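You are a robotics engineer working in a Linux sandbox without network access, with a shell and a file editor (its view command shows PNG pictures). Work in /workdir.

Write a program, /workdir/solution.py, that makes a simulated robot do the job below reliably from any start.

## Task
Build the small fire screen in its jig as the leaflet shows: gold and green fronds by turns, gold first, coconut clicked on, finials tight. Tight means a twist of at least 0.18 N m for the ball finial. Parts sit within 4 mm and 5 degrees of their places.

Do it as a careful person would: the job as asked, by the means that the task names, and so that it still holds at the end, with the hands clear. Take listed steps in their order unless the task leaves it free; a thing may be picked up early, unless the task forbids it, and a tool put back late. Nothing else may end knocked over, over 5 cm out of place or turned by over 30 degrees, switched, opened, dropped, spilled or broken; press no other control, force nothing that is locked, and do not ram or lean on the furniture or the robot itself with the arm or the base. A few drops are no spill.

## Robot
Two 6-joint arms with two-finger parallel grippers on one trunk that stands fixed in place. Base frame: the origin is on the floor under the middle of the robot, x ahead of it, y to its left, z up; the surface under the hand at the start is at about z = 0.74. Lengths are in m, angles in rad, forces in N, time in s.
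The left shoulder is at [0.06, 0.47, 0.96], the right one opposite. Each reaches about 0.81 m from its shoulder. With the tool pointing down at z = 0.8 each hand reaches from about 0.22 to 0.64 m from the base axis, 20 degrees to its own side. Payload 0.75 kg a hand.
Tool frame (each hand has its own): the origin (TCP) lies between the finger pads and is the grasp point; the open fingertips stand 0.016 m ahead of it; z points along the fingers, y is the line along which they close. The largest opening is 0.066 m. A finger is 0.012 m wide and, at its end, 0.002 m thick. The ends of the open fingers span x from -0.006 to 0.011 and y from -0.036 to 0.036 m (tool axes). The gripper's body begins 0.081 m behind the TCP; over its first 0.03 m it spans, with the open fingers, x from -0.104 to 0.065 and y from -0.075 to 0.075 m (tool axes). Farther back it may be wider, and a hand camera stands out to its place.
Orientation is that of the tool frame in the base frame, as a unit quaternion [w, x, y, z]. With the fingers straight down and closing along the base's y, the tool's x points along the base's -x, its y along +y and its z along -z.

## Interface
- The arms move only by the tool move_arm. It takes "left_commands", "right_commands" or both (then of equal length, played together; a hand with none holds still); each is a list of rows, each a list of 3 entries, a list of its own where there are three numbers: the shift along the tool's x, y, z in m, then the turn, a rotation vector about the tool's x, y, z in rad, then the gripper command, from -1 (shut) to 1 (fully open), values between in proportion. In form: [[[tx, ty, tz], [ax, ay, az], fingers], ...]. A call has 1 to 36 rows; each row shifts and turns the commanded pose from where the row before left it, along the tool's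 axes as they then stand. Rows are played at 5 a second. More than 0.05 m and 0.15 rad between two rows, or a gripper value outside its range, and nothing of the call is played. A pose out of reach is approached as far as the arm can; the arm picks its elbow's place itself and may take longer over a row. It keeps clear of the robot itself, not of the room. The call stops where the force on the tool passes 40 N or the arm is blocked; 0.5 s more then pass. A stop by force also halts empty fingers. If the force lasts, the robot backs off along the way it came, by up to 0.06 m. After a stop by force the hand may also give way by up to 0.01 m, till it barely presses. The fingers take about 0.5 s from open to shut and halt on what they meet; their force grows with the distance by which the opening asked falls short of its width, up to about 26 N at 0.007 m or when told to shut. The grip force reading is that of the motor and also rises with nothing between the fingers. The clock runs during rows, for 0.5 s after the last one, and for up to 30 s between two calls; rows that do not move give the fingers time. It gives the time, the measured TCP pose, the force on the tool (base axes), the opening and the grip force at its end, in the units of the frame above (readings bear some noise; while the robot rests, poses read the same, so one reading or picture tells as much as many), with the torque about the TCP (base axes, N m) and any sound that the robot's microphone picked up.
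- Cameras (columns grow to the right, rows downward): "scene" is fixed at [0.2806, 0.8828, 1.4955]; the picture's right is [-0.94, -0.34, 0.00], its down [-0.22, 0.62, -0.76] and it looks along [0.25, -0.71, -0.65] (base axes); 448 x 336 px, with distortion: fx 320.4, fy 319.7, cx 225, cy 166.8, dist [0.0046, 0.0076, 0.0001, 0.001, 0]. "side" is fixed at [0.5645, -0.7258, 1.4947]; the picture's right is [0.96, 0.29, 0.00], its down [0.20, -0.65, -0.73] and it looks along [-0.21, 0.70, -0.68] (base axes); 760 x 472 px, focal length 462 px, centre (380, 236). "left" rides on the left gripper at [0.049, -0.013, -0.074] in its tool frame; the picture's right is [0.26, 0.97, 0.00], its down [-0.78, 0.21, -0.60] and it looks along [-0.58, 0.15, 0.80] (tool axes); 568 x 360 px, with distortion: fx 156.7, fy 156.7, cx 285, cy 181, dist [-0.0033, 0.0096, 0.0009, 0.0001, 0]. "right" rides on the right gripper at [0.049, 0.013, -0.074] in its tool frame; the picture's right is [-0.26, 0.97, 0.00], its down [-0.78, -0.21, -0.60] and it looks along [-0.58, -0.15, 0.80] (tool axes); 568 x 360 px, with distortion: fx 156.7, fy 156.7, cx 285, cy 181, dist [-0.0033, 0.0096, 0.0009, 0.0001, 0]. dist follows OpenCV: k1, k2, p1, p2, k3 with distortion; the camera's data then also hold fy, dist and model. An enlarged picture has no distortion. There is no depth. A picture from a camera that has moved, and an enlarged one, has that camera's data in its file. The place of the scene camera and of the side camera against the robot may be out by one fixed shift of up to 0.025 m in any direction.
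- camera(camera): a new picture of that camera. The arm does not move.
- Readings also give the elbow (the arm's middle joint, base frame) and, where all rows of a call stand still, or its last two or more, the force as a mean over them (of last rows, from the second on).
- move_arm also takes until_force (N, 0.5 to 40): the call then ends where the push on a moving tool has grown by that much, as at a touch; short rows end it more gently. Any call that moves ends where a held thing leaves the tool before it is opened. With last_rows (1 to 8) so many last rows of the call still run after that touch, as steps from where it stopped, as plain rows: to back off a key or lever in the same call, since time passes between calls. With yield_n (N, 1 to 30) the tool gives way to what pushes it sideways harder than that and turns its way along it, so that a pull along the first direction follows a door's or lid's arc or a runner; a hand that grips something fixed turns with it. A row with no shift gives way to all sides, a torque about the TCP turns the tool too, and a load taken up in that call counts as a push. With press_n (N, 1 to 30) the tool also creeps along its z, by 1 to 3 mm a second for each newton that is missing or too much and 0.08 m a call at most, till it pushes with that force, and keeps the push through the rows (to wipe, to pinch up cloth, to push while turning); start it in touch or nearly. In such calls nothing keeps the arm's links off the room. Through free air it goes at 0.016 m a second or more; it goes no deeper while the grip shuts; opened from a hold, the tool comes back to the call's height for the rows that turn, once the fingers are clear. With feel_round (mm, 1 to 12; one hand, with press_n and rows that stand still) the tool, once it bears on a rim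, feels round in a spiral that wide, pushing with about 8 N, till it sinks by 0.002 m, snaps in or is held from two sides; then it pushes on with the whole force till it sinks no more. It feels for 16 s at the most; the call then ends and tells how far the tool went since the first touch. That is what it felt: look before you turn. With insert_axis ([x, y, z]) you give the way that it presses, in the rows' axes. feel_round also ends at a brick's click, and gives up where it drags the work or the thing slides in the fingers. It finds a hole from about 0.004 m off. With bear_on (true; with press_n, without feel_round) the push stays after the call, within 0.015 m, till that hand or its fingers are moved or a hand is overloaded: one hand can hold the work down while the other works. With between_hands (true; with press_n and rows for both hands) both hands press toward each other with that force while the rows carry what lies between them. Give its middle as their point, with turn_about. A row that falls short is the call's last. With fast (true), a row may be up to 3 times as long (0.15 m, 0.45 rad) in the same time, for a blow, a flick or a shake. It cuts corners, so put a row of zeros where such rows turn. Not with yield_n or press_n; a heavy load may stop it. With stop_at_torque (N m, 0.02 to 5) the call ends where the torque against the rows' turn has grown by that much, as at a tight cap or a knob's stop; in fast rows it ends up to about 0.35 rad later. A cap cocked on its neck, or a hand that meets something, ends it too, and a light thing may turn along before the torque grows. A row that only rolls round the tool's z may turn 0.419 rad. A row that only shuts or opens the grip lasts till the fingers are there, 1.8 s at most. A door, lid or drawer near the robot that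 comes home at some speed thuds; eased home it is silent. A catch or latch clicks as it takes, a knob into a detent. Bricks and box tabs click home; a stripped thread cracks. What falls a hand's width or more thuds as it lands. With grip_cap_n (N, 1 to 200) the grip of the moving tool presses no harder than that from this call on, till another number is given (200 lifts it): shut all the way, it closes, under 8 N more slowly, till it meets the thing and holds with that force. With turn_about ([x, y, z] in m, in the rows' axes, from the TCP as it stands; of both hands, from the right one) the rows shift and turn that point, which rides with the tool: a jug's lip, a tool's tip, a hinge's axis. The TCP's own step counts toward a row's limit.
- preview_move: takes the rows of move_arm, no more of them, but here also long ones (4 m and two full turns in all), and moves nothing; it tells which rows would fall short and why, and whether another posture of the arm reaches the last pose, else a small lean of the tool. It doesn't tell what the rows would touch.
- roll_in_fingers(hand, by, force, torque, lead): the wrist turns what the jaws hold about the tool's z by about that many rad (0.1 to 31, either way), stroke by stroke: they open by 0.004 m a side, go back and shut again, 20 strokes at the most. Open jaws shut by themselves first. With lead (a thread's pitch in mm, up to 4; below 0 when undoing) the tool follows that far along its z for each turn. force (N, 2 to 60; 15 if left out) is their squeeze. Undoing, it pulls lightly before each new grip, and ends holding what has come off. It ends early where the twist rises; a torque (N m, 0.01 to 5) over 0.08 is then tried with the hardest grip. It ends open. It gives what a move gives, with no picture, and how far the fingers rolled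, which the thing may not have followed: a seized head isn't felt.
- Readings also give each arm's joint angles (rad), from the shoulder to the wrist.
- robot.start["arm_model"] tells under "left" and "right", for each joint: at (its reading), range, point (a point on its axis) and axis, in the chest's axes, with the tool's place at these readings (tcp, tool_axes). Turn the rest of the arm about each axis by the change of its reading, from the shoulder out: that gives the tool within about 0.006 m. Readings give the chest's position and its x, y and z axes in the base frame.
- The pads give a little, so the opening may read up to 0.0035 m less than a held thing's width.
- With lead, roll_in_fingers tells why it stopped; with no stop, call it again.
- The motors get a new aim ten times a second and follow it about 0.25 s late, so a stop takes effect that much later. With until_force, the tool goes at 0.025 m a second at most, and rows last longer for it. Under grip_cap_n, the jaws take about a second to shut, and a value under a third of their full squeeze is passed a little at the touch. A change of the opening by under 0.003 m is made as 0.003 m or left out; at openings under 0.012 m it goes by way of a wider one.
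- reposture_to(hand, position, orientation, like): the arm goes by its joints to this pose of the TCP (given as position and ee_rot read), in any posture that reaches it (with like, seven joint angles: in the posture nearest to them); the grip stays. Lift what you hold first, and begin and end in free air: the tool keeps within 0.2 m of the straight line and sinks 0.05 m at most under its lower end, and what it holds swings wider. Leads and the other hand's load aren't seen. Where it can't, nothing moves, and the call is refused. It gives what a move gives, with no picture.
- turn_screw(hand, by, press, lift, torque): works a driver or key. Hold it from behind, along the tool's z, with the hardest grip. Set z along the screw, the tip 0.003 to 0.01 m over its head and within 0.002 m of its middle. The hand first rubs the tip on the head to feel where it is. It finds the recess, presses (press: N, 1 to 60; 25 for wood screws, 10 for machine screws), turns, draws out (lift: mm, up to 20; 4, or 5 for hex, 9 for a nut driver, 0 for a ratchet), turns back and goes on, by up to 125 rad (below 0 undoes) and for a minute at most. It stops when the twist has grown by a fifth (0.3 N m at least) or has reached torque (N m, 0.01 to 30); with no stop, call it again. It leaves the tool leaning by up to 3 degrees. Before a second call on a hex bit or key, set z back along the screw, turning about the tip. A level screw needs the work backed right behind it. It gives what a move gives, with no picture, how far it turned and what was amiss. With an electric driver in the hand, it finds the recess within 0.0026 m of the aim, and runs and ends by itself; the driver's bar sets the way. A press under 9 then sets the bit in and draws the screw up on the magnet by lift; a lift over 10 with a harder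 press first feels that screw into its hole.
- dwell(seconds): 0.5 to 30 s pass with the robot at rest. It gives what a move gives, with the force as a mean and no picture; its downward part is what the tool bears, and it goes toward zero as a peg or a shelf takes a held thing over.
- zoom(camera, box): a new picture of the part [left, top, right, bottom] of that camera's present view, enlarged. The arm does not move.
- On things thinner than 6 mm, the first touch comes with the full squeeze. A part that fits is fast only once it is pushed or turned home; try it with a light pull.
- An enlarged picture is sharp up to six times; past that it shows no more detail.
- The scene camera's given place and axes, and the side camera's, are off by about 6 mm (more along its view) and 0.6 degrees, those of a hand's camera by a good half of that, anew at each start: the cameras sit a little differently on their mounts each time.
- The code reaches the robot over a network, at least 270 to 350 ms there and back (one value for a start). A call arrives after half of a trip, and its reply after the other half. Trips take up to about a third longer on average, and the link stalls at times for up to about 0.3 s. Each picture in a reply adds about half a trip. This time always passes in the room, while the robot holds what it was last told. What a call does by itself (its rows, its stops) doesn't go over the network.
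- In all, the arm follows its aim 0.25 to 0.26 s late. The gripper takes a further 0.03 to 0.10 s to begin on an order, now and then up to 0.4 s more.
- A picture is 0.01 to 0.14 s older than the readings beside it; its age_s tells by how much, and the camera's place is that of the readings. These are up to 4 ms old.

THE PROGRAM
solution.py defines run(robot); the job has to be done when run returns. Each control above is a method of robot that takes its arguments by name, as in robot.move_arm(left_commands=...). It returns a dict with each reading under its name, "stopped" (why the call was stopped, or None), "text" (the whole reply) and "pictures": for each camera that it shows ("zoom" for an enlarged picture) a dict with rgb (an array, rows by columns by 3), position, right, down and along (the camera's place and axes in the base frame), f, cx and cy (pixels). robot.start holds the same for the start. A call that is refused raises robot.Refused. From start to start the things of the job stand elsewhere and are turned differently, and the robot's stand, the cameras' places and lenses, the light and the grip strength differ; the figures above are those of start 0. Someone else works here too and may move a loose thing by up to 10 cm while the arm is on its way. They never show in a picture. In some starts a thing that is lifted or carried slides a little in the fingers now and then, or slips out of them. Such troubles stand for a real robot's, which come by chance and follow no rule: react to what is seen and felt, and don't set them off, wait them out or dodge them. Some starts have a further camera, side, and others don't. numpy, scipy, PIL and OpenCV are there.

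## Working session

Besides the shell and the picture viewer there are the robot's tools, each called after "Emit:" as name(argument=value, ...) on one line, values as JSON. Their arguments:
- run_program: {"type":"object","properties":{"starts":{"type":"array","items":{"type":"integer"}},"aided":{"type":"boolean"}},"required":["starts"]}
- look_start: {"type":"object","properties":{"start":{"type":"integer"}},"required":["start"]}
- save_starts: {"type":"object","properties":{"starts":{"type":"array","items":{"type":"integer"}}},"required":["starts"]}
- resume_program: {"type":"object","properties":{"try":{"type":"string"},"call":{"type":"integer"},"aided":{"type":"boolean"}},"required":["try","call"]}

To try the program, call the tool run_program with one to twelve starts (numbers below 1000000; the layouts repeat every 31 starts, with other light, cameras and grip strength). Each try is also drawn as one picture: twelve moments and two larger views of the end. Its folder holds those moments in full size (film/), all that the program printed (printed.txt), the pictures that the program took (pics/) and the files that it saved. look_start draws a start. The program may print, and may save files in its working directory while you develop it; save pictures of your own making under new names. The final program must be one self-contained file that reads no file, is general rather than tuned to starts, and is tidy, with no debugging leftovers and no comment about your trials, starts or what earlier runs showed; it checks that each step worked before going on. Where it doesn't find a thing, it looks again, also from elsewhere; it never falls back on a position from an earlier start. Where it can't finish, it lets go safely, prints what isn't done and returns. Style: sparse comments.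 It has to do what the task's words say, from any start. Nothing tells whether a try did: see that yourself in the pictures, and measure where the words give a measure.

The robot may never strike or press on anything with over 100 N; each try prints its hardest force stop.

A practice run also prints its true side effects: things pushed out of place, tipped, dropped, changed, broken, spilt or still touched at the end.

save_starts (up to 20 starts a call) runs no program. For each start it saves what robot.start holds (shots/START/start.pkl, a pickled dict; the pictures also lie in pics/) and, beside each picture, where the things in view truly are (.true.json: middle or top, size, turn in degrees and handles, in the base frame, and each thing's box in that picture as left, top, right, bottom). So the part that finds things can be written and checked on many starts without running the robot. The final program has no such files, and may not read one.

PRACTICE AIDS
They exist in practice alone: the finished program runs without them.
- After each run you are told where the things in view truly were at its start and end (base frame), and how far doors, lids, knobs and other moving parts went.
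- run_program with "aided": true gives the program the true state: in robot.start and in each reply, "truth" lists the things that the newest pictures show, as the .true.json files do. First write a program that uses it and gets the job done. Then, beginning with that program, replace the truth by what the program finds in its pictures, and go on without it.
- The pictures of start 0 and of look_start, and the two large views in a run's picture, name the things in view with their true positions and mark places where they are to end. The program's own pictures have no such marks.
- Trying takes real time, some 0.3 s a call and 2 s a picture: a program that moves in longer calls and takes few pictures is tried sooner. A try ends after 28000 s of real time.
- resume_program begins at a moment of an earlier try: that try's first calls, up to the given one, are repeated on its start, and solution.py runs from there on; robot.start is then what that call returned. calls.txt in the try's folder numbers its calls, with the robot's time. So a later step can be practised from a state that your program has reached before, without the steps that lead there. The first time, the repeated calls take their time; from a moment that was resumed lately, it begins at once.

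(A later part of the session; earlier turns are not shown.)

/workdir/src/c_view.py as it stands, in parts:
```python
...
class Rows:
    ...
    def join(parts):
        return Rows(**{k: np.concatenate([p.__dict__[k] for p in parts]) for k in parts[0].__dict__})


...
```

```bash
cd /workdir && cat src/a_geom.py src/b_models.py
```

```text
"""Builds the small fire screen in its jig with two arms, guided by shape models fitted to the pictures."""
import itertools

import cv2
import numpy as np
from scipy.spatial.transform import Rotation

TABLE_Z = 0.74
MM = 0.001
DEG = np.pi / 180
EX, EY, EZ = np.eye(3)
OTHER, TABLE, WOOD, DARK, STEEL, WHITE, COPPER, BRASS, BRONZE, GOLD, GREEN, ROBOT, MESH = range(13)


# ---------------------------------------------------------------- geometry

def norm(v):
    return np.sqrt(np.sum(np.square(v), axis=-1))


def unit(v):
    return np.asarray(v, float) / (norm(v)[..., None] + 1e-12)


def cross(a, b):
    a, b = np.asarray(a), np.asarray(b)
    return a[..., [1, 2, 0]] * b[..., [2, 0, 1]] - a[..., [2, 0, 1]] * b[..., [1, 2, 0]]


def wrap(a):
    return (a + np.pi) % (2 * np.pi) - np.pi


def rot(w):
    return cv2.Rodrigues(np.array(w, float))[0]


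def rotvec(R):
    return Rotation.from_matrix(R[..., :3, :3]).as_rotvec()


def axis_rot(axis, a):
    a = np.asarray(a, float)
    i, j = (axis + 1) % 3, (axis + 2) % 3
    R = np.zeros(a.shape + (3, 3))
    R[..., axis, axis] = 1
    R[..., i, i] = R[..., j, j] = np.cos(a)
    R[..., j, i] = np.sin(a)
    R[..., i, j] = -R[..., j, i]
    return R


def rx(a):
    return axis_rot(0, a)


def ry(a):
    return axis_rot(1, a)


def rz(a):
    return axis_rot(2, a)


def pose(R=np.eye(3), p=(0, 0, 0)):
    R, p = np.asarray(R), np.asarray(p)
    M = np.zeros(np.broadcast_shapes(R.shape[:-2], p.shape[:-1]) + (4, 4))
    M[..., :3, :3], M[..., :3, 3], M[..., 3, 3] = R, p, 1
    return M


def shift(x=0.0, y=0.0, z=0.0):
    return pose(p=(x, y, z))


def inv(M):
    Rt = np.swapaxes(M[..., :3, :3], -1, -2)
    return pose(Rt, -(Rt @ M[..., :3, 3:])[..., 0])


def apply(M, X):
    X = np.asarray(X)
    if M.ndim == 2:
        return X @ M[:3, :3].T + M[:3, 3]
    return X @ np.swapaxes(M[..., :3, :3], -1, -2) + M[..., None, :3, 3]


def square_up(R):
    u, _, vt = np.linalg.svd(R)
    return u @ vt


def turn_about(w, point):
    R = rot(w)
    return pose(R, point - R @ point)


def yaw_of(M):
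    return np.arctan2(M[1, 0] - M[0, 1], M[0, 0] + M[1, 1])


def tilt_of(M):
    return np.arccos(np.clip(M[2, 2], -1, 1))


def blend(A, B, t):
    return pose(rot(t * rotvec(B[:3, :3] @ A[:3, :3].T)) @ A[:3, :3], (1 - t) * A[:3, 3] + t * B[:3, 3])


# ---------------------------------------------------------------- shapes (given in mm)

class Loft:
    """A solid spanned by rings of equally many corners; convex between neighbouring rings."""

    def __init__(self, rings, material, weight=1.0):
        self.rings, self.material, self.weight = np.array(rings, float), material, weight

    def at(self, x=0, y=0, z=0, R=np.eye(3)):
        return Loft(self.rings @ R.T + [x, y, z], self.material, self.weight)

    def normals(self):
        r = self.rings
        nxt, mid = np.roll(r, -1, 1), r.mean(1, keepdims=True)
        side = unit(cross(nxt[1:] - r[:-1], r[1:] - nxt[:-1]))
        cap = unit(cross(r - mid, nxt - mid).sum(1))
        sense = np.sign(np.sum(cap[1:] * np.diff(mid[:, 0], axis=0)))
        return side * sense, cap * sense

    def edges(self):
        r, (side, cap) = self.rings, self.normals()
        faces = np.concatenate([0 * side[:1] - cap[0], side, 0 * side[:1] + cap[-1]])
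        along = np.stack([r[:-1], r[1:], np.roll(side, 1, 1), side], 2).reshape(-1, 4, 3)
        around = np.stack([r, np.roll(r, -1, 1), faces[:-1], faces[1:]], 2).reshape(-1, 4, 3)
        return np.concatenate([along, around])

    def cells(self):
        side, cap = self.normals()
        for i in range(len(side)):
            corners = self.rings[i:i + 2].reshape(-1, 3) * MM
            if np.ptp(corners @ cap[i]) > 0.05 * MM:
                n = np.concatenate([side[i], [-cap[i], cap[i + 1]]])
                yield np.column_stack([n, (corners @ n.T).max(0)]), corners, self.material


SIDES = 18


def ring(r, centre, n=SIDES):
    a = np.arange(n) * 2 * np.pi / n
    return 1.007 * r * np.column_stack([np.cos(a), np.sin(a), 0 * a]) + centre


def lathe(material, *profile, n=SIDES, weight=1.0):
    return Loft([ring(r, (0, 0, z), n) for r, z in profile], material, weight)


def rod(material, r, z0, z1, **options):
    return lathe(material, (r, z0), (r, z1), **options)


def square(material, *profile):
    return Loft([[(h, h, z), (-h, h, z), (-h, -h, z), (h, -h, z)] for h, z in profile], material)


def prism(material, axis, ends, outline, weight=1.0):
    return Loft([np.insert(np.array(outline, float), axis, e, axis=1) for e in ends], material, weight)


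def box(material, x0, x1, y0, y1, z0, z1, weight=1.0):
    return prism(material, 2, (z0, z1), [(x0, y0), (x1, y0), (x1, y1), (x0, y1)], weight)


def slab(material, hx, hy, z0, z1, weight=1.0):
    return box(material, -hx, hx, -hy, hy, z0, z1, weight)


def mirrored(axis, *lofts):
    return [*lofts] + [s.at(R=np.diag(1 - 2 * np.eye(3)[axis])) for s in lofts]


class Shape:
    """Edges for fitting to pictures and convex cells for sight lines and clearances, in m."""

    def __init__(self, lofts):
        edges = [s.edges() for s in lofts]
        counts = [len(e) for e in edges]
        e = np.concatenate(edges)
        self.a, self.b, self.n1, self.n2 = e[:, 0] * MM, e[:, 1] * MM, e[:, 2], e[:, 3]
        self.material = np.repeat([s.material for s in lofts], counts)
        self.weight = np.repeat([s.weight for s in lofts], counts)
        self.sharp = np.sum(self.n1 * self.n2, 1) < np.cos(50 * DEG)
        self.d1, self.d2 = np.sum(self.n1 * self.a, 1), np.sum(self.n2 * self.a, 1)
        planes, corners, materials = zip(*[c for s in lofts for c in s.cells()])
        self.planes = np.array([p[np.arange(SIDES + 2) % len(p)] for p in planes])
        self.low, self.high = np.array([c.min(0) for c in corners]), np.array([c.max(0) for c in corners])
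        self.centre = (self.low + self.high) / 2
        self.radius = np.array([norm(c - m).max() for c, m in zip(corners, self.centre)])
        self.cell_material = np.array(materials)
        self.corners = np.concatenate(corners)
        self.middle = (self.low.min(0) + self.high.max(0)) / 2
        self.half = (self.high.max(0) - self.low.min(0)) / 2
        self.reach = norm(self.corners - self.middle).max()

    def outline(self, eye):
        """Edges that show from this point, and for each whether it borders on the background."""
        f1, f2 = self.n1 @ eye > self.d1, self.n2 @ eye > self.d2
        index = np.flatnonzero(((f1 != f2) | (f1 & self.sharp)) & (self.weight > 0))
        return index, (f1 != f2)[index]

    def cast(self, eye, rays, grow=0.0):
        """Distance along unit rays to the first hit, and the material there."""
        depth, material = np.full(len(rays), np.inf), np.zeros(len(rays), int)
        with np.errstate(divide='ignore', invalid='ignore'):
            t0, t1 = ((self.middle + s * (self.half + grow + 1e-4) - eye) / rays for s in (-1, 1))
            near = np.flatnonzero(np.maximum(np.minimum(t0, t1).max(1), 0) < np.maximum(t0, t1).min(1))
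            to = self.centre - eye
            i, c = np.nonzero((rays[near] @ to.T) ** 2 > np.sum(to * to, 1) - (self.radius + 2 * abs(grow)) ** 2)
            if len(i) == 0:
                return depth, material
            i = near[i]
            rate = (self.planes[c, :, :3] @ rays[i, :, None])[..., 0]
            t = (self.planes[..., 3] + grow - self.planes[..., :3] @ eye)[c] / rate
        enter = np.where(rate < 0, t, -np.inf).max(1)
        hit = np.flatnonzero((enter < np.where(rate >= 0, t, np.inf).min(1)) & (enter > 0))
        hit = hit[np.argsort(-enter[hit])]
        depth[i[hit]], material[i[hit]] = enter[hit], self.cell_material[c[hit]]
        return depth, material

    def distance(self, X, limit):
        """Roughly the signed distance of points from the solid, capped at limit."""
        limit = np.broadcast_to(limit, len(X))
        out = np.array(limit, float)
        near = np.flatnonzero((np.abs(X - self.middle) - self.half).max(1) < limit)
        Y = X[near]
        d2 = np.sum(Y * Y, 1)[:, None] - 2 * Y @ self.centre.T + np.sum(self.centre ** 2, 1)
        i, c = np.nonzero(d2 < (self.radius + limit[near, None]) ** 2)
        boxed = norm(np.maximum(np.maximum(self.low[c] - Y[i], Y[i] - self.high[c]), 0))
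        keep = boxed < limit[near[i]]
        i, c, boxed = i[keep], c[keep], boxed[keep]
        d = ((self.planes[c, :, :3] @ Y[i, :, None])[..., 0] - self.planes[c, :, 3]).max(1)
        np.minimum.at(out, near[i], np.where(boxed > 0, np.maximum(d, boxed), d))
        return out
def jig_shape():
    side = prism(STEEL, 0, (49.5, 75.0), [(5.6, 10), (10.6, 10), (10.6, 25.0), (9.5, 25.0), (5.6, 20.0)])
    end = prism(STEEL, 1, np.array([-1, 1]) * 10.6, [(76.0, 10), (84.5, 10), (84.5, 30.0), (81.0, 30.0), (76.0, 17.0)])
    bolt = rod(STEEL, 5.3, 10, 13.5, weight=1 / 2).at(74.0, 120.0)
    corner = [s.at(y=160) for s in mirrored(1, side) + [end]] + [bolt]
    return [slab(DARK, 90.0, 190.0, 0, 10.0), slab(WHITE, 12.0, 50.0, 9, 10.3).at(-74.0),
            *mirrored(0, *mirrored(1, *corner))]


def rail_rack_shape():
    posts = [rod(WOOD, 10.0, 18, 38, weight=1 / 2), rod(WOOD, 5.0, 38, 66.0)]
    return [slab(WOOD, 64.0, 179.0, 0, 18).at(0.0, 0.0), rod(WOOD, 8.0, 18, 34, weight=1 / 2).at(2.0, -88.0),
            *mirrored(0, *mirrored(1, *[s.at(45, 160) for s in posts]))]


def frond_posts():
    return [s.at(x) for x, top in FROND_POSTS
            for s in (rod(WOOD, 9, 18, top, weight=1 / 2), square(WOOD, (3.2, top), (3.2, top + 11.0)))]


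def gold_rack_shape():
    return [box(WOOD, -193.0, 126.0, -19.0, 117.0, 0, 18), slab(WOOD, 12.0, 12.0, 18, 44.0).at(-168.0, 30.0),
            *frond_posts()]


def green_rack_shape():
    return [box(WOOD, -123.0, 124.0, -117.0, 19.0, 0, 18), *frond_posts()]


def foot_rack_shape():
    cleats = mirrored(1, slab(WOOD, 12.0, 3.0, 18, 30.0, weight=1 / 2).at(63.0, 8.6))
    cleats = mirrored(1, *[s.at(y=27.5) for s in mirrored(0, *cleats)])
    return [box(WOOD, -245.0, 53.0, -52.0, 52.0, 0, 18), *[s.at(-160.0) for s in cleats],
            *[rod(WOOD, 5, 18, 38, weight=0).at(x, y) for x, y in UPRIGHT_PEGS]]


def panel_rack_shape():
    cheeks = mirrored(1, box(WOOD, 71.0, 111.0, 3.0, 13.0, 18, 48.0, weight=1 / 2))
    return [slab(WOOD, 152.0, 50.0, 0, 18), *mirrored(0, *cheeks)]


def rail_body():
    eye = rod(COPPER, 12.2, 0, 22).at(y=160)
    return [*mirrored(1, eye), rod(COPPER, 10.0, -152, 152).at(z=11, R=rx(90 * DEG))]


def socketed_rail_shape():
    wall = prism(BRASS, 1, np.array([-1, 1]) * 146.0, [(3.0, 18), (5.5, 18), (5.5, 40.0), (5.0, 40.0), (3.0, 33.0)])
    arm = rod(COPPER, 6.0, -34, -5).at(0, -88.0, 11.0, ry(90 * DEG))
    return [*rail_body(), *mirrored(0, wall), arm, rod(COPPER, 12.0, -4.0, 25.0).at(-42.5, -88.0)]


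def plain_rail_shape():
    wall = prism(BRASS, 1, np.array([-1, 1]) * 146.0, [(3.0, 4), (5.5, 4), (5.5, -14.0), (5.0, -14.0), (3.0, -7.0)])
    return [*rail_body(), *mirrored(0, wall)]


def upright_shape():
    r, thread = 6.5, 4.0
    return [rod(COPPER, 11.0, 0, 204.0), lathe(BRASS, (r, 203), (r, 221.0), (4.5, 225.0)),
            lathe(BRASS, (thread, 224), (thread, 233.0), (2.8, 235))]


def finial_shape():
    r, z = 13.5, 27.5
    ball = [(r * np.sin(a), z - r * np.cos(a)) for a in np.arange(30, 180, 16) * DEG]
    return [rod(BRASS, 10.0, 0, 10.0), lathe(BRASS, (9.0, 10), (7.0, 17), weight=0), lathe(BRASS, *ball)]


def coconut_shape():
    return [rod(BRONZE, 9.0, 0, 7.0),
            lathe(BRONZE, (8.0, 7), (10.5, 11), (11.0, 15), (10.4, 19), (8.3, 23), (5.0, 27.0))]


def panel_shape():
    w, h, t, bar = 146, 202, 2.3, 8.0
    return [slab(BRASS, w, t, 0, bar), slab(BRASS, w, t, h - bar, h), slab(MESH, w - 2, 1, 2, h - 2, weight=0),
            *mirrored(0, box(BRASS, w - bar, w, -t, t, 0, h))]


FROND_POSTS = [(102, 108), (34, 72), (-34, 36), (-102, 36)]
UPRIGHT_PEGS = [(-25, 27.5), (25, -27.5)]


def finger_shape():
    def level(z, x0, x1, y1):
        y0 = (16 - z) / 10
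        return [(x0, y0, z), (x1, y0, z), (x1, y1, z), (x0, y1, z)]
    knuckle = level(-36, -19.5, 18.0, 24.0)
    return [Loft([level(16, 0.0, 17 / 2, 1.0), knuckle], ROBOT),
            Loft([knuckle, level(-43, -24, 26, 27), level(-51, -29, 29, 28), level(-60, -28, 24, 28)], ROBOT, 0),
            box(ROBOT, -22, 20, 5, 29, -75, -58, 0)]


def palm_shape():
    return [box(ROBOT, -21, 21, -76, 76, -104, -73, 0), box(ROBOT, -40, 31, -26, 26, -135, -85, 0),
            box(ROBOT, -112, -62, -25, 25, -140, -95, 0), box(ROBOT, -62, -40, -13, 13, -135, -112, 0),
            rod(ROBOT, 38, -225, -135, n=8, weight=0)]
```

```bash
cd /workdir && cat src/c_view.py src/d_fit.py
```

```text
# ---------------------------------------------------------------- pictures

def colour_features(rgb):
    """Log brightness, red against blue, and green against both."""
    mix = np.array([[0.3, 0.5, 0.2], [1, 0, -1], [-0.5, 1, -0.5]], np.float32)
    return cv2.transform(np.log(rgb.astype(np.float32) + 12), mix)


def camera_pose(picture):
    return pose(square_up(np.column_stack([picture[k] for k in ('right', 'down', 'along')])), picture['position'])


class View:
    def __init__(self, picture, camera):
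        self.camera, self.rgb, self.f = camera, picture['rgb'], picture['f']
        self.centre = np.array([picture['cx'], picture['cy']]) - 0.5
        self.size = np.array(self.rgb.shape[1::-1])
        self.features = colour_features(self.rgb)
        self.told = camera_pose(picture)

    def project(self, local):
        return self.centre + self.f * local[..., :2] / np.maximum(local[..., 2:], 1e-4)

    def rays(self, uv):
        xy = (uv - self.centre) / self.f
        return unit(np.concatenate([xy, np.ones_like(xy[..., :1])], -1))

    def inside(self, uv, margin=0):
        return ((uv >= margin) & (uv <= self.size - 1 - margin)).all(-1)

    def read(self, uv, image=None):
        image = self.features if image is None else image
        flat = uv.reshape(len(uv), -1, 2).astype(np.float32)
        out = cv2.remap(image, flat, None, cv2.INTER_LINEAR, borderMode=cv2.BORDER_REPLICATE)
        return out.reshape(uv.shape[:-1] + image.shape[2:])


def first_hits(solids, eye, rays):
    """Depth, material and index of the solid that each ray meets first; solids are (shape, pose, grow)."""
    depth, material, which = np.full(len(rays), np.inf), np.full(len(rays), OTHER), np.full(len(rays), -1)
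    for k, (shape, M, grow) in enumerate(solids):
        to = apply(M, shape.middle) - eye
        outside = to @ to - (shape.reach + 2 * abs(grow)) ** 2
        near = np.flatnonzero(rays @ to > np.sqrt(outside)) if outside > 0 else np.arange(len(rays))
        if len(near):
            d, m = shape.cast((eye - M[:3, 3]) @ M[:3, :3], rays[near] @ M[:3, :3], grow)
            closer = d < depth[near]
            depth[near[closer]], material[near[closer]], which[near[closer]] = d[closer], m[closer], k
    return depth, material, which


class Rows:
    """Equally long arrays under names."""

    def __init__(self, **arrays):
        self.__dict__.update(arrays)

    def __len__(self):
        return len(next(iter(self.__dict__.values())))

    def __getitem__(self, index):
        return Rows(**{k: v[index] for k, v in self.__dict__.items()})

    @staticmethod
    def join(parts):
        return Rows(**{k: np.concatenate([p.__dict__[k] for p in parts]) for k in parts[0].__dict__})


def edge_points(view, C, shape, M, spacing, most):
    """Points spread along the edges of a shape at pose M, as the camera at C would picture them."""
    local = inv(C) @ M
    eye = inv(local)[:3, 3]
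    edge, rim = shape.outline(eye)
    a, b = apply(local, shape.a[edge]), apply(local, shape.b[edge])
    (x0, y0), (x1, y1) = (3 - view.centre) / view.f, (view.size - 4 - view.centre) / view.f
    frustum = np.array([[1, 0, -x0], [-1, 0, x1], [0, 1, -y0], [0, -1, y1]]).T
    da, db = a @ frustum, b @ frustum
    cut = da / (da - db + 1e-15)
    t0, t1 = np.where(da < 0, cut, 0).max(1), np.where(db < 0, cut, 1).min(1)
    keep = (t1 > t0) & ~((da < 0) & (db < 0)).any(1)
    edge, rim, a, b, t0, t1 = (v[keep] for v in (edge, rim, a, b, t0, t1))
    p0, p1 = a + t0[:, None] * (b - a), a + t1[:, None] * (b - a)
    length = norm(view.project(p1) - view.project(p0)) * np.where(rim, 1, 0.6) + 1e-9
    ends = np.cumsum(length)
    spacing = max(spacing, length.sum() / most)
    marks = np.arange(spacing / 2, length.sum() - 1e-6, spacing)
    i = np.searchsorted(ends, marks)
    s = 1 - (ends[i] - marks) / length[i]
    s = s * p0[i, 2] / (s * p0[i, 2] + (1 - s) * p1[i, 2])
    t, edge, rim = t0[i] + s * (t1 - t0)[i], edge[i], rim[i]
    X = a[i] + t[:, None] * (b - a)[i]
    across = cross(X, (b - a)[i])
    across *= np.where(np.sum(across * ((shape.n1 + shape.n2)[edge] @ local[:3, :3].T), 1) < 0, -1, 1)[:, None]
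    return Rows(point=shape.a[edge] + t[:, None] * (shape.b - shape.a)[edge], local=X, uv=view.project(X),
                normal=unit(across[:, :2]), rim=rim, inner=shape.material[edge], weight=shape.weight[edge],
                span=np.full(len(i), spacing), edge=edge, t=t)


def visible_points(view, C, solids, wanted, spacing=5.0, most=400):
    """Unhidden edge points of the wanted solids, with the material expected beside each."""
    parts = []
    for k in wanted:
        p = edge_points(view, C, *solids[k][:2], spacing, most)
        p.solid = np.full(len(p), k)
        parts.append(p)
    p = Rows.join(parts)
    depth = first_hits(solids, C[:3, 3], unit(p.local) @ C[:3, :3].T)[0]
    p = p[depth > norm(p.local) - 0.4 * MM]
    p.outer = first_hits(solids, C[:3, 3], view.rays(p.uv + 2.5 * p.normal) @ C[:3, :3].T)[1]
    return p[(p.outer != MESH) & ((p.outer != ROBOT) | (p.inner != ROBOT))]


def edge_candidates(view, p, reach, colours=None, keep=4):
    """The likeliest places of each edge along its normal, in pixels, and how much each looks like it."""
    t = np.arange(-reach - 3, reach + 4)
    tangent = p.normal[:, ::-1] * [1, -1]
    line = p.uv[:, None] + t[:, None] * p.normal[:, None]
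    lines = [view.read(line + s * tangent[:, None]) for s in (-1.5, 0, 1.5)]
    profile = sum(lines) / 3
    gain = np.array([1, 1.3, 2.5], np.float32)
    slope = norm((profile[:, 2:] - profile[:, :-2]) * gain)[:, 1:-1]
    skew = norm((lines[2] - lines[0])[:, 3:-3] * gain) / 1.5
    before, here, after = slope[:, :-2], slope[:, 1:-1], slope[:, 2:]
    score = (here >= before) * (here > after) * here ** 2 / (here ** 2 + 0.12 ** 2 + 6 * skew ** 2)
    if colours is not None:
        score = score * colours.agreement(profile[:, 1:-5], profile[:, 5:-1], p.inner, p.outer)
    best = np.argsort(-score, 1)[:, :keep]
    before, here, after, score = (np.take_along_axis(v, best, 1) for v in (before, here, after, score))
    return best - reach + np.clip(0.5 * (after - before) / (2 * here - before - after + 1e-9), -0.5, 0.5), score


def edge_rates(view, C, X, normal):
    """Pixel position of world points, and its rate along the normals per twist (turn, shift) of the points."""
    local = apply(inv(C), X)
    z = np.maximum(local[:, 2:], 1e-3)
    pull = np.column_stack([normal, -np.sum(normal * local[:, :2] / z, 1)]) * view.f / z @ C[:3, :3].T
    return view.project(local), np.column_stack([cross(X, pull), pull])
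STRAY = 0.05


def edge_support(miss, score, sigma):
    return score * np.exp(-0.5 * np.minimum((miss / sigma[:, None]) ** 2, 40))


def climb(J, offset, score, weight, noise, starts, widths):
    """Expectation maximisation over edge candidates from several starts; unknowns have a unit prior."""
    z, eye = starts, np.eye(J.shape[1])
    for width in widths:
        sigma = np.hypot(noise, width)
        like = edge_support(offset - (z @ J.T)[..., None], score, 1.6 * sigma)
        like /= like.sum(-1, keepdims=True) + STRAY
        gain = weight / sigma ** 2
        H = (J.T * (gain * like.sum(-1))[:, None]) @ J + eye
        z = np.linalg.solve(H, ((gain * np.sum(like * offset, -1)) @ J)[..., None])[..., 0]
    like = edge_support(offset - (z @ J.T)[..., None], score, 1.6 * sigma).sum(-1)
    merit = np.log1p(like / STRAY) @ weight - 0.5 * np.sum(z * z, 1)
    best = np.argmax(merit)
    return z[best], H[best], like[best]


def search(J, offset, score, weight, noise, rng, tries=24):
    """The likeliest unknowns, sought from many starts along the few directions that move the edges most."""
    power, modes = np.linalg.eigh(J.T @ J / len(J))
    modes = modes[:, power > 0.1][:, -9:]
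    if modes.shape[1] == 0:
        return np.zeros(J.shape[1])
    step = max(1, len(J) // 400)
    J, offset, score, weight, noise = (v[::step] for v in (J, offset, score, weight * step, noise))
    K = J @ modes
    spread = norm(K)
    rest = np.sqrt(np.maximum(norm(J) ** 2 - spread ** 2, 0))
    starts = rng.normal(size=(tries, modes.shape[1])) * (np.arange(tries) > 0)[:, None]
    widths = [spread * k for k in (0.3, 0.25, 0.2, 0.14, 0.1, 0.07, 0.04, 0.03)]
    return modes @ climb(K, offset, score, weight, np.hypot(noise, rest), starts, widths)[0]
```

```bash
cd /workdir && cat dev/ex.py dev/lib.py dev/ba.py dev/t1.py dev/ms.py
```

```text
import numpy as np, time, os, pickle, json
from scipy.spatial.transform import Rotation as Rot
L1,OFF,L2,L3=0.30585,0.19595,0.3,0.19974
SH={'left':np.array([0.06,0.47,0.96]),'right':np.array([0.06,-0.47,0.96])}
MIR={'left':np.array([-1,1,1,-1,1,-1.]),'right':np.ones(6)}
LO=np.array([-3.05,-1.81,0.04,-3.05,-1.83,-3.05]);HI=np.array([3.05,1.22,3.1,3.05,2.19,3.05])
def rx(a): c,s=np.cos(a),np.sin(a); return np.array([[1,0,0],[0,c,-s],[0,s,c]])
def ry(a): c,s=np.cos(a),np.sin(a); return np.array([[c,0,s],[0,1,0],[-s,0,c]])
def rz(a): c,s=np.cos(a),np.sin(a); return np.array([[c,-s,0],[s,c,0],[0,0,1]])
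def T(R=np.eye(3),p=(0,0,0)):
    M=np.eye(4);M[:3,:3]=R;M[:3,3]=p;return M
def fk(h,q):
    A=rz(q[0]); e=SH[h]+A@ry(q[1]+OFF)@[0,0,L1]
    B=A@ry(q[1]+q[2]); w=e+B[:,2]*L2
    R=B@rz(q[3])@ry(q[4])@rz(q[5])
    return T(R,w+R[:,2]*L3)
def ik(h,M,near=None):
    w=M[:3,3]-M[:3,2]*L3-SH[h]; r=np.hypot(w[0],w[1]); d=np.hypot(r,w[2])
    if d>L1+L2-0.002: return None
    q0=np.arctan2(w[1],w[0]); a=np.arctan2(r,w[2])
    u=a-np.arccos((L1*L1+d*d-L2*L2)/(2*L1*d)); f=a+np.arccos((L2*L2+d*d-L1*L1)/(2*L2*d))
    q1=u-OFF;q2=f-q1
    W=(rz(q0)@ry(f)).T@M[:3,:3]
    b=np.arccos(np.clip(W[2,2],-1,1)); a=np.arctan2(W[1,2],W[0,2]); c=np.arctan2(W[2,1],-W[2,0])
    wr=lambda x:(x+np.pi)%(2*np.pi)-np.pi
    S=[np.array([q0,q1,q2,a,b,c]),np.array([q0,q1,q2,wr(a+np.pi),-b,wr(c+np.pi)])]
    S=[s for s in S if (s>LO).all() and (s<HI).all()]
    if not S: return None
    near=np.zeros(6) if near is None else near
    return min(S,key=lambda s:np.abs(s-near).sum())
def quat(M):
    x,y,z,w=Rot.from_matrix(M[:3,:3]).as_quat(); return [w,x,y,z]
def cam_T(p): return T(np.array([p['right'],p['down'],p['along']]).T,p['position'])
def orth(R):
    u,_,v=np.linalg.svd(R);return u@v
CAM={'left':T(orth(np.array([[0.26,0.97,0],[-0.78,0.21,-0.6],[-0.58,0.15,0.8]]).T),[0.049,-0.013,-0.074]),
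     'right':T(orth(np.array([[-0.26,0.97,0],[-0.78,-0.21,-0.6],[-0.58,-0.15,0.8]]).T),[0.049,0.013,-0.074])}
def toolR(head,pitch,roll=0):
    "pitch: 0 down, pi/2 level"
    return rz(head)@ry(np.pi-pitch)@rz(roll)
class Ex:
    def __init__(s,robot):
        s.r=robot; s.last=robot.start; s.grip={'left':1,'right':1}; s.recs=[]; s.n=0
        s.f=open('log.txt','w'); s.t0=time.time(); s.num=int(os.getcwd().split('start')[-1].split('_')[0])
        s.log('begin',time.time())
        s.truth=robot.start.get('truth')
        s.cams={k:dict(v) for k,v in robot.start['pictures'].items()}
        s.cmd={h:s.pose(h) for h in SH}
        s.rec('start',{},robot.start)
    def log(s,*a): print(round(time.time()-s.t0,1),*a,file=s.f,flush=True)
    def rec(s,name,kw,r):
        if name!="start": s.n+=1
        d={k:v for k,v in r.items() if k!='pictures'}
        d['pictures']={c:{k:v for k,v in p.items() if k!='rgb'} for c,p in r.get('pictures',{}).items()}
        with open('calls.pkl','ab') as f: pickle.dump(dict(name=name,kw=kw,r=d,n=s.n,cmd={h:v.copy() for h,v in s.cmd.items()},wall=time.time()-s.t0),f)
    def call(s,name,**kw):
        r=getattr(s.r,name)(**kw)
        if 'left_position' in r: s.last=r
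        if r.get('truth'): s.truth=r['truth']
        if r['stopped']: s.log('STOP',name,r['stopped'])
        s.rec(name,kw,r); return r
    def pose(s,h):
        w,x,y,z=s.last[h+'_ee_rot']; return T(Rot.from_quat([x,y,z,w]).as_matrix(),s.last[h+'_position'])
    def q(s,h): return np.delete(s.last[h+'_joint angles'],2)*MIR[h]
    def rows(s,h,poses):
        out=[];c=s.cmd[h]
        for M in poses:
            D=np.linalg.inv(c)@M; c=M
            out.append([D[:3,3].tolist(),Rot.from_matrix(D[:3,:3]).as_rotvec().tolist(),s.grip[h]])
        s.cmd[h]=c
        return out
    def play(s,h,poses,**kw):
        for i in range(0,len(poses),36):
            r=s.call('move_arm',**{h+'_commands':s.rows(h,poses[i:i+36])},**kw)
            if r['stopped']: s.cmd[h]=s.pose(h); break
        return r
    def line(s,h,M,step=0.03,**kw):
        c=s.cmd[h]; d=M[:3,3]-c[:3,3]; w=Rot.from_matrix(M[:3,:3]@c[:3,:3].T).as_rotvec()
        n=int(max(np.linalg.norm(d)/step,np.linalg.norm(w)/0.12))+1
        return s.play(h,[T(Rot.from_rotvec(w*k/n).as_matrix()@c[:3,:3],c[:3,3]+d*k/n) for k in range(1,n+1)],**kw)
    def jump(s,h,M,near=None):
        q=ik(h,M,near)
        if q is None: s.log('no ik',h,M[:3,3]); return None
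        s.cmd[h]=M
        try: return s.call('reposture_to',hand=h,position=M[:3,3].tolist(),orientation=quat(M),like=np.insert(q*MIR[h],2,0).tolist())
        except s.r.Refused as e: s.log('refused',e); s.cmd[h]=s.pose(h)
    def setgrip(s,h,g,n=1):
        s.grip[h]=g; return s.play(h,[s.cmd[h]]*n)
    def shot(s,c,tag=''):
        r=s.call('camera',camera=c); s.log('pic',s.n,c,tag); return r['pictures'][c]
    def zoom(s,c,pt,k,tag=''):
        p=s.cams[c]; C=s.pose(c)@CAM[c] if c in SH else cam_T(p)
        H,W=p['rgb'].shape[:2]
        v=(np.linalg.inv(C)@np.append(pt,1))[:3]; u=np.array([p['cx'],p['cy']])+p['f']*v[:2]/v[2]
        hw=np.array([W,H])/2/k; u=np.clip(u,hw,[W,H]-hw)
        r=s.call('zoom',camera=c,box=[int(round(x)) for x in (*(u-hw),*(u+hw))]); s.log('pic',s.n,c,k,tag); return r['pictures']['zoom']
    def th(s,name): return [t for t in s.truth if t['name']==name]
import os
os.environ['OPENBLAS_NUM_THREADS']='1'
import glob,pickle,json,re,time,sys
for _f in sorted(glob.glob('/workdir/src/[a-y]_*.py')): exec(compile(open(_f).read(),_f,'exec'))
from ms import tile,rect
def calls(run):
    out=[];f=open(f'/workdir/runs/{run}/calls.pkl','rb')
    try:
        while 1: out.append(pickle.load(f))
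    except EOFError: pass
    files=sorted([x for x in glob.glob(f'/workdir/runs/{run}/pics/*.png') if '/000_' not in x],key=lambda s:int(s.split('/')[-1].split('_')[0]))
    k=0;last=None
    for c in out:
        if 'left_position' in c['r']: last=c['r']
        c['last']=last
        if c['name'] in('zoom','camera') and k<len(files): c['file']=files[k];k+=1
    return out
def getview(c):
    p=dict(list(c['r']['pictures'].values())[0]); p['rgb']=np.ascontiguousarray(cv2.imread(c['file'])[:,:,::-1])
    return mkview(p,c['kw']['camera'])
def mkview(p,cam):
    p=dict(p)
    if 'dist' in p:
        K=np.array([[p['f'],0,p['cx']-.5],[0,p['fy'],p['cy']-.5],[0,0,1]]);K2=K.copy();K2[1,1]=p['f']
        p['rgb']=cv2.undistort(p['rgb'],K,np.array(p['dist']),None,K2)
    v=View(p,cam); v.p=p; return v
def draw(view,p,scale=1,good=None):
    im=cv2.resize(view.rgb[:,:,::-1],None,fx=scale,fy=scale,interpolation=cv2.INTER_CUBIC)
    for k,u in enumerate(p.uv):
        x,y=np.round((u+.5)*scale-.5).astype(int)
        col=((0,255,0) if p.rim[k] else (255,255,0)) if good is None or good[k] else (255,0,255)
        if 0<=y<im.shape[0] and 0<=x<im.shape[1]: im[y:y+1+(scale>1),x:x+1+(scale>1)]=col
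    return im
def planar(x,y,yaw,z=TABLE_Z): return pose(rz(yaw),(x,y,z))
def from_truth(tr):
    "rack poses from the true part places"
    g=lambda n:[t for t in tr if t['name']==n]; c=lambda n:np.array(g(n)[0]['centre'])
    out={}
    yaw=(g('plain copper rail')[0]['yaw']+90)*DEG
    out['rail_rack']=planar(*c('plain copper rail')[:2],yaw)@shift(.045)
    for col,sg in(('gold',1),('green',-1)):
        yaw=np.mean([t['yaw']+90 for t in tr if col in t['name']])*DEG
        out[col+'_rack']=planar(*c(f'arching {col} frond')[:2],yaw)@shift(-.035,-sg*.047)
    u=g('copper upright'); out['foot_rack']=planar(*np.mean([t['centre'][:2] for t in u],0),(u[0]['yaw']+90)*DEG)
    out['panel_rack']=planar(*c('brass mesh panel')[:2],g('brass mesh panel')[0]['yaw']*DEG)
    return out
"offline fit of cameras, poses and model dimensions"
from lib import *
import lib, inspect
SRC='/workdir/src/b_models.py'
FL=re.compile(r'(?<![\w.])\d+\.\d+')
class Model:
    def __init__(s,name):
        s.name=name; txt=open(SRC).read(); s.txt=re.search(r'def '+name+r'_shape\(\):\n(?:(?:    .*)?\n)+',txt).group(0)
        s.th=np.array([float(x) for x in FL.findall(s.txt)]); s.th0=s.th.copy()
        k=iter(range(999)); code=FL.sub(lambda m:f'TH[{next(k)}]',s.txt).replace('_shape()','_shape(TH)',1)
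        g=dict(vars(lib)); exec(code,g); s.fn=g[name+'_shape']; s.build()
    def build(s):
        s.shape=Shape(s.fn(s.th)); E=lambda th:np.concatenate([l.edges()[:,:2] for l in s.fn(th)])*MM
        e0=E(s.th); s.D=np.array([(E(s.th+d*.01)-e0)/.01 for d in np.eye(len(s.th))]).reshape((len(s.th),)+e0.shape)
    def save(s):
        k=iter(s.th); new=FL.sub(lambda m:f'{next(k):.1f}',s.txt).replace('--',''); t=open(SRC).read(); open(SRC,'w').write(t.replace(s.txt,new)); s.txt=new
MODELS={}
def model(n):
    if n not in MODELS: MODELS[n]=Model(n)
    return MODELS[n]
class Node:
    def __init__(s,name,local,sig,parent=None,mod=None,shape=None,pivot=(0,0,0)):
        s.name,s.local,s.sig,s.parent,s.mod,s._shape,s.pivot=name,local,np.array(sig,float)*([DEG]*3+[MM]*3),parent,mod and model(mod),shape,np.array(pivot,float); s.x=np.zeros(6)
    @property
    def shape(s): return s.mod.shape if s.mod else s._shape
    @property
    def M(s):
        L=s.local@turn_about(s.x[:3],s.pivot)@pose(p=s.x[3:]); return s.parent.M@L if s.parent else L
    def tw(s):
        M=s.M;R=M[:3,:3]; c=apply(M,s.pivot); Rw=R*np.linalg.det(R); return np.block([[Rw,0*R],[cross(c,Rw.T).T,R]])
    def chain(s): return [s]+(s.parent.chain() if s.parent else [])
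    def rebase(s,k=1): s.local=s.local@turn_about(s.x[:3],s.pivot)@pose(p=s.x[3:]); s.x=np.zeros(6); s.sig=s.sig*k
rng=np.random.default_rng(0)
COL=[None]
def gather(obs,reach,most=400,spacing=5):
    out=[]
    for v,cam,nodes in obs:
        C=cam.M; sol=[(n.shape,n.M,-.15*MM if (n.shape.weight>0).any() else 1.5*MM) for n in nodes]
        p=visible_points(v,C,sol,[k for k,n in enumerate(nodes) if n.mod and not getattr(n,'off',0)],spacing,most)
        if len(p)==0: out.append(None); continue
        p.offset,p.score=edge_candidates(v,p,reach,getattr(v,'colours',None))
        p.J=edge_rates(v,C,apply(C,p.local),p.normal)[1]
        p.noise=np.hypot(.4,.2*MM*v.f/p.local[:,2]); p.w=p.weight*np.minimum(p.span/10,1)*np.where(p.rim,1,.5)
        out.append(p)
    return out
def solve(obs,reach,widths,params=False,coarse=False,free=None,psig=1.5,tries=24,**kw):
    P=gather(obs,reach,**kw); idx={};n=0
    for (v,cam,nodes),p in zip(obs,P):
        if p is None: continue
        for b in [cam]+[nodes[k] for k in set(p.solid)]:
            for a in b.chain():
                if a not in idx and (free is None or a in free) and a.sig.any(): m=np.flatnonzero(a.sig); idx[a]=(np.arange(n,n+len(m)),m);n+=len(m)
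            if params and b.mod and b.mod not in idx and (params is True or b.mod.name in params): idx[b.mod]=(np.arange(n,n+len(b.mod.th)),None);n+=len(b.mod.th)
    z0=np.zeros(n)
    for a,(i,m) in idx.items(): z0[i]=(a.th-a.th0)/psig if m is None else a.x[m]/a.sig[m]
    Js=[]
    for (v,cam,nodes),p in zip(obs,P):
        if p is None: continue
        J=np.zeros((len(p),n))
        for a in cam.chain():
            if a in idx: i,m=idx[a]; J[:,i]-=(p.J@a.tw()*a.sig)[:,m]
        for k in set(p.solid):
            r=np.flatnonzero(p.solid==k); b=nodes[k]
            for a in b.chain():
                if a in idx: i,m=idx[a]; J[np.ix_(r,i)]+=(p.J[r]@a.tw()*a.sig)[:,m]
            if b.mod in idx and len(b.mod.th):
                D=b.mod.D[:,p.edge[r]]; t=p.t[r][:,None]; d=(D[:,:,0]*(1-t)+D[:,:,1]*t)@b.M[:3,:3].T
                J[np.ix_(r,idx[b.mod][0])]=(d*p.J[r,3:]).sum(-1).T*psig
        cols=np.flatnonzero(J.any(0)); Js.append((p,J[:,cols],cols,p.offset+(J@z0)[:,None]))
    if not Js: return P
    z=z0
    if coarse:
        J=np.zeros((sum(len(j[0]) for j in Js),n));r=0
        for p,j,c,_ in Js: J[r:r+len(p),c]=j; r+=len(p)
        A=Rows.join([j[0] for j in Js]); z=search(J,np.concatenate([j[3] for j in Js]),A.score,A.w,A.noise,rng,tries)
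    for wd in widths:
        H=np.eye(n);g=np.zeros(n)
        for p,J,c,off in Js:
            sg=np.hypot(p.noise,wd); like=edge_support(off-(J@z[c])[:,None],p.score,1.6*sg); p.like=like.sum(-1); like=like/(p.like[:,None]+STRAY)
            gain=p.w/sg**2; H[np.ix_(c,c)]+=(J.T*(gain*like.sum(-1)))@J; g[c]+=(gain*(like*off).sum(-1))@J
        z=np.linalg.solve(H,g)
    for a,(i,m) in idx.items():
        if m is None: a.th=a.th0+z[i]*psig; a.build()
        else: a.x[m]=z[i]*a.sig[m]
    if len(widths):
        S=np.sqrt(np.diag(np.linalg.inv(H)))
        for a,(i,m) in idx.items():
            if m is not None: a.sd=np.zeros(6); a.sd[m]=S[i]*a.sig[m]
    return P
def scene_nodes(tr,jig):
    N={k:Node(k,M,[0,0,1,4,4,0],mod=k) for k,M in from_truth(tr).items()}
    N['jig']=Node('jig',planar(*jig,0),[0,0,1,10,10,0],mod='jig')
    N['rail_rack'].sig[3:5]=.4*MM; N['foot_rack'].sig[3:5]=.3*MM
    N['sr']=Node('sr',shift(.045,0,.038),[0,0,.1,.2,.2,0],N['rail_rack'],'socketed_rail')
    N['pr']=Node('pr',shift(-.045,0,.038),[0,0,.1,.2,.2,0],N['rail_rack'],'plain_rail')
    for k,(x,y) in enumerate(UPRIGHT_PEGS): N[f'u{k}']=Node('u',shift(x*MM,y*MM,.018),[.1,.1,0,.2,.2,0],N['foot_rack'],'upright')
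    N['panel']=Node('panel',shift(0,0,.018),[2,0,.3,1,1,0],N['panel_rack'],'panel')
    return N
def report(obs,P):
    st={}
    for (v,c,nodes),p in zip(obs,P):
        if p is not None:
            for k in set(p.solid): st.setdefault(nodes[k].name,[]).extend(p.like[(p.solid==k)&p.rim]>.15)
    return {k:round(float(np.mean(x)),2) for k,x in st.items() if len(x)}
def show(obs,P,fn,cols=2,scale=1): cv2.imwrite(fn,tile([draw(o[0],p,scale,p.like>.15) for o,p in zip(obs,P) if p is not None],cols))
JIG={0:(.535,.11),6:(.535,.11),12:(.535,.125),13:(.535,.16),1:(.585,.03),2:(.535,.01),3:(.53,.11)}
def fixed_run(s,run=None):
    cs=calls(run or f'005_start{s}'); N=scene_nodes(cs[0]['r']['truth'],JIG[s]); cams={};obs=[]; nodes=list(N.values())
    for c in cs:
        if 'file' in c and c['kw']['camera'] in('side','scene'):
            v=getview(c); cam=cams.setdefault(v.camera,Node(v.camera,v.told,[.6]*3+[15]*3)); obs.append((v,cam,nodes)); v.wide=c['name']=='camera'
    wide=[o for o in obs if o[0].wide]
    N['jig'].off=1
    for o in wide:
        solve([o],16,[1,.5],coarse=True,free=[o[1]],tries=60); solve([o],6,[1,.5],free=[o[1]])
    N['jig'].off=0
    for k in N:
        if N[k].parent is None:
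            for n in nodes: n.off=n is not N[k]
            solve(wide,16,[1,.5],coarse=True,free=[N[k]])
    for n in nodes: n.off=0
    solve(wide,6,[1,.5,0]); obs=[o for o in obs if not o[0].wide]
    solve(obs,12,[3,2,1,1]); P=solve(obs,8,[1,.5,0]); print(s,report(obs,P),N['jig'].M[:2,3].round(4),round(yaw_of(N['jig'].M)/DEG,2))
    return N,obs,cs
from ba import *
np.set_printoptions(suppress=True,linewidth=200)
R={s:fixed_run(s) for s in (0,6,12,13,1,2)}
obs=sum([r[1] for r in R.values()],[])
for w in ([4,3],[3,2],[2,1],[1,0],[0,0]): P=solve(obs,14,w,params=True)
print(report(obs,P))
for m in MODELS.values(): print(m.name,m.th.round(1),(m.th-m.th0).round(1))
for s,r in R.items(): print(s,report(r[1],solve(r[1],6,[0])))
o=[R[0][1][k] for k in (0,2,3,9,14,26)]; show(o,solve(o,6,[0]),'../v/a.png')
pickle.dump({k:m.th for k,m in MODELS.items()},open('th.pkl','wb'))
from ex import *
from scipy.optimize import least_squares
import cv2,glob
def lp(run,n):
    f=glob.glob(f'/workdir/runs/{run}/pics/{n:03d}_*.png')[0]
    p=json.load(open(f[:-4]+'.json')); p['rgb']=cv2.imread(f)[:,:,::-1]; return p
def proj(p,C,X):
    v=(np.asarray(X)-C[:3,3])@C[:3,:3]; return np.array([p['cx'],p['cy']])+p['f']*v[...,:2]/v[...,2:]
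def fixcam(run,pts):
    P={n:lp(run,n) for n,_,_ in pts}; C0=cam_T(P[pts[0][0]]); C0[:3,:3]=orth(C0[:3,:3])
    mk=lambda x:T(Rot.from_rotvec(x[3:]).as_matrix()@C0[:3,:3],C0[:3,3]+x[:3])
    r=least_squares(lambda x:np.r_[np.concatenate([proj(P[n],mk(x),X)-u for n,X,u in pts]),x[:3]/.015,x[3:]/.01],np.zeros(6))
    print('cam',r.x.round(4),r.fun[:-6].round(1)); return mk(r.x)
def back(p,C,u,val,ax=2):
    d=C[:3,:3]@[(u[0]-p['cx'])/p['f'],(u[1]-p['cy'])/p['f'],1]; return C[:3,3]+d*(val-C[ax,3])/d[ax]
def rect(p,C,o,ex_,ey,w,h,res,grid=0.01):
    a=np.arange(w[0],w[1],res); b=np.arange(h[1],h[0],-res)
    X=np.array(o)+a[None,:,None]*np.array(ex_)+b[:,None,None]*np.array(ey)
    u=proj(p,C,X).astype(np.float32)-0.5
    im=cv2.remap(np.ascontiguousarray(p['rgb'][:,:,::-1]),u[...,0],u[...,1],cv2.INTER_CUBIC); o2=im.copy()
    for g in np.arange(-60,60)*grid:
        x=int(round((g-w[0])/res)); y=int(round((h[1]-g)/res))
        cv2.line(o2,(x,0),(x,9999),(255,255,255),1); cv2.line(o2,(0,y),(9999,y),(255,255,255),1)
    im=cv2.addWeighted(im,.75,o2,.25,0)
    for g in np.arange(-60,60)*grid:
        x=int(round((g-w[0])/res)); y=int(round((h[1]-g)/res))
        cv2.putText(im,str(int(round(g*1000))),(x+1,10),0,.35,(0,255,255)); cv2.putText(im,str(int(round(g*1000))),(0,y-1),0,.35,(0,255,255))
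    return im
def tile(ims,cols):
    H=max(i.shape[0] for i in ims);W=max(i.shape[1] for i in ims); R=(len(ims)+cols-1)//cols
    M=np.zeros((R*H,cols*W,3),np.uint8)
    for k,i in enumerate(ims): M[k//cols*H:k//cols*H+i.shape[0],k%cols*W:k%cols*W+i.shape[1]]=i
    return M
if __name__=='__main__':
    R='005_start0'
    C=fixcam(R,[(9,(.3,-.06,.8),(200,255)),(9,(.39,-.06,.8),(438,309)),(11,(.3,.26,.8),(277,173)),(11,(.39,.26,.8),(476,208)),(19,(.548,-.339,.993),(352,84)),(19,(.594,-.397,.993),(513,363)),(21,(.548,-.339,.758),(189,88)),(21,(.594,-.397,.758),(308,345))])
    def b(nm,n,z,*us): print(nm,[back(lp(R,n),C,u,z)[:2].round(4).tolist() for u in us])
    b('railrack',9,.758,(143,358),(468,436)); b('railrack',10,.758,(598,86)); b('socket',9,.803,(386,147)); b('sockpost',9,.758,(387,234))
    b('jig',12,.75,(128,282),(632,401)); b('jig',14,.75,(626,214)); b('bolts',12,.754,(217,150),(618,239)); b('bolts',14,.754,(226,230),(573,295))
    b('label',13,.75,(217,123),(273,132),(165,280))
    b('pocket bottom',12,.75,(155,249),(251,270),(530,335),(630,357))
    b('goldrack',11,.758,(358,16));b('goldrack',14,.758,(572,160)); b('holder bottom',11,.758,(324,123),(370,131))
    b('goldposts',11,.758,(469,171),(612,199)); b('goldposts',14,.758,(373,95),(522,125))
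    b('greenrack',15,.758,(737,127),(585,440));b('greenrack',22,.758,(572,238))
    b('footrack',21,.758,(486,110));
    ims=[]
    for n in (37,39,40,41,42):
        ims.append(rect(lp(R,n),C,(0,0,.758),(0,-1,0),(1,0,0),(-.68,.5),(.24,.95),.0008,.05).astype(float))
    M=np.max(ims,0).astype(np.uint8); cv2.imwrite('../v/a.png',M)
```

```bash
cd /workdir && cat dev/e1.py && ls runs/003_start4/pics | head -40 && python -c "
import json
t=json.load(open('shots/0/pics/000_side.true.json'))
print(t if not isinstance(t,list) else '\n'.join(str(x) for x in t))" | cut -c1-260
```

```text
from ex import *
def park(e):
    for h,sg in (('left',1),('right',-1)):
        M=e.cmd[h].copy(); M[2,3]=1.12; e.line(h,M)
        e.jump(h,T(toolR(sg*1.3,0.3),[0.13,sg*0.75,1.15]))
def fixed(e):
    park(e)
    for c in ('side','scene'):
        e.shot(c)
    for t in e.truth:
        c=np.array(t['centre']); n=t['name']
        if 'rail' in n:
            if 'sock' in n:
                for dy in(-.13,0,.13): e.zoom('side',c+[-.02,dy,0],6,n)
                for dy in(-.14,0,.14): e.zoom('side',c+[.15,dy,-.04],6,'jig')
                e.zoom('side',c+[-.05,-.3,-.04],6,'finials')
        elif 'panel' in n:
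            for dx in (-.08,.08):
                for dz in (-.06,.06): e.zoom('side',c+[dx,0,dz],6,n)
        elif n=='copper upright':
            for dz in (-.06,.06): e.zoom('side',c+[0,0,dz],6,n)
        else: e.zoom('side',c,6,n)
    for c in ('side','scene'):
        for y in (-.4,-.15,.1,.35,.58): e.zoom(c,[.5,y,.8],3,'sweep')
def calib(e,h):
    park(e); sg=1 if h=='left' else -1
    for c in ('side','scene'):
        e.shot(c)
        for y in (-.35,.1,.5): e.zoom(c,[.55,y,.8],2,'sweep')
    rng=np.random.default_rng(e.num)
    e.jump(h,T(toolR(0,0.3),[0.35,sg*0.45,1.15])); e.setgrip(h,1)
    k=0
    while k<45:
        p=np.array([rng.uniform(.33,.6),0.1+sg*rng.uniform(-.05,.45),rng.uniform(1.04,1.15)])
        d=p-SH[h]; head=np.arctan2(d[1],d[0])
        M=T(toolR(head+rng.uniform(-.6,.6),rng.uniform(0,0.6),rng.choice([0,2.6,-2.6,1.5,-1.5])+rng.uniform(-.4,.4)),p)
        C=M@CAM[h]
        if C[2,2]>-0.55: continue
        g=C[:3,3]+C[:3,2]*(0.75-C[2,3])/C[2,2]
        if not(.4<g[0]<.8 and -.35<g[1]<.45): continue
        if ik(h,M) is None: continue
        if e.jump(h,M) is None: continue
        e.setgrip(h,1,2); e.shot(h,'cal'); k+=1
def fric(e):
    h='right'
    for M in (T(toolR(0.7,0.0),[0.42,-0.12,0.95]),T(toolR(0.9,1.1),[0.5,0.1,0.95])):
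        N=e.cmd['left'].copy();N[2,3]=1.12;e.line('left',N); e.jump('left',T(toolR(0,0.3),[0.35,0.45,1.15]))
        e.jump(h,M)
        for i in range(3): e.setgrip(h,1,3)
        for ax in range(3):
            for d in [1]*6+[-1]*12+[1]*6:
                N=e.cmd[h].copy(); N[ax,3]+=d*0.001; e.play(h,[N,N,N])
def grip(e):
    N=e.cmd['left'].copy();N[2,3]=1.12;e.line('left',N); e.jump('left',T(toolR(0,0.3),[0.35,0.5,1.15]))
    h='right'
    C=cam_T(e.cams['side'])
    p=np.array([.45,-.15,1.08]); v=p-C[:3,3]; v/=np.linalg.norm(v)
    z=np.array([1,.3,0.]); z-=v*(v@z); z/=np.linalg.norm(z)
    for g in (1,-1):
        e.setgrip(h,g)
        for roll in (0,1.57,-1.57,2.9):
            R=np.array([v,np.cross(z,v),z]).T@rz(roll)
            if e.jump(h,T(R,p)) is None: continue
            e.zoom('side',p-z*.12,1.6,f'grip {g} {roll}'); e.zoom('side',p-z*.04,4,f'grip {g} {roll}')
    e.jump(h,T(toolR(0,1.0),[.6,-.2,1.15]))
    for g in (1,.5,0,-.5,-1):
        e.setgrip(h,g,3); e.shot(h,f'g{g}'); e.zoom(h,e.pose(h)[:3,3],3,f'g{g}')
def run(robot):
    e=Ex(robot)
    if e.num in (0,6,12,13): fixed(e)
    if e.num in (1,): calib(e,'left')
    if e.num in (2,): calib(e,'right')
    if e.num==5: fric(e)
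    if e.num==3: grip(e)
    e.log('end',time.time())
000_left.json
000_left.png
000_right.json
000_right.png
000_scene.json
000_scene.png
000_side.json
000_side.png
001_zoom.json
001_zoom.png
002_zoom.json
002_zoom.png
003_zoom.json
003_zoom.png
004_zoom.json
004_zoom.png
005_zoom.json
005_zoom.png
006_zoom.json
006_zoom.png
{'time_s': 0.0, 'things': [{'name': 'socketed copper rail', 'centre': [0.369, 0.1, 0.796], 'size': [0.345, 0.066, 0.044], 'yaw': -90.0, 'tilt': 0, 'foot_top_z': [0.774, 0.818], 'box': [375, 172, 430, 268]}, {'name': 'plain copper rail', 'centre': [0.3, 0.1, 0.
```

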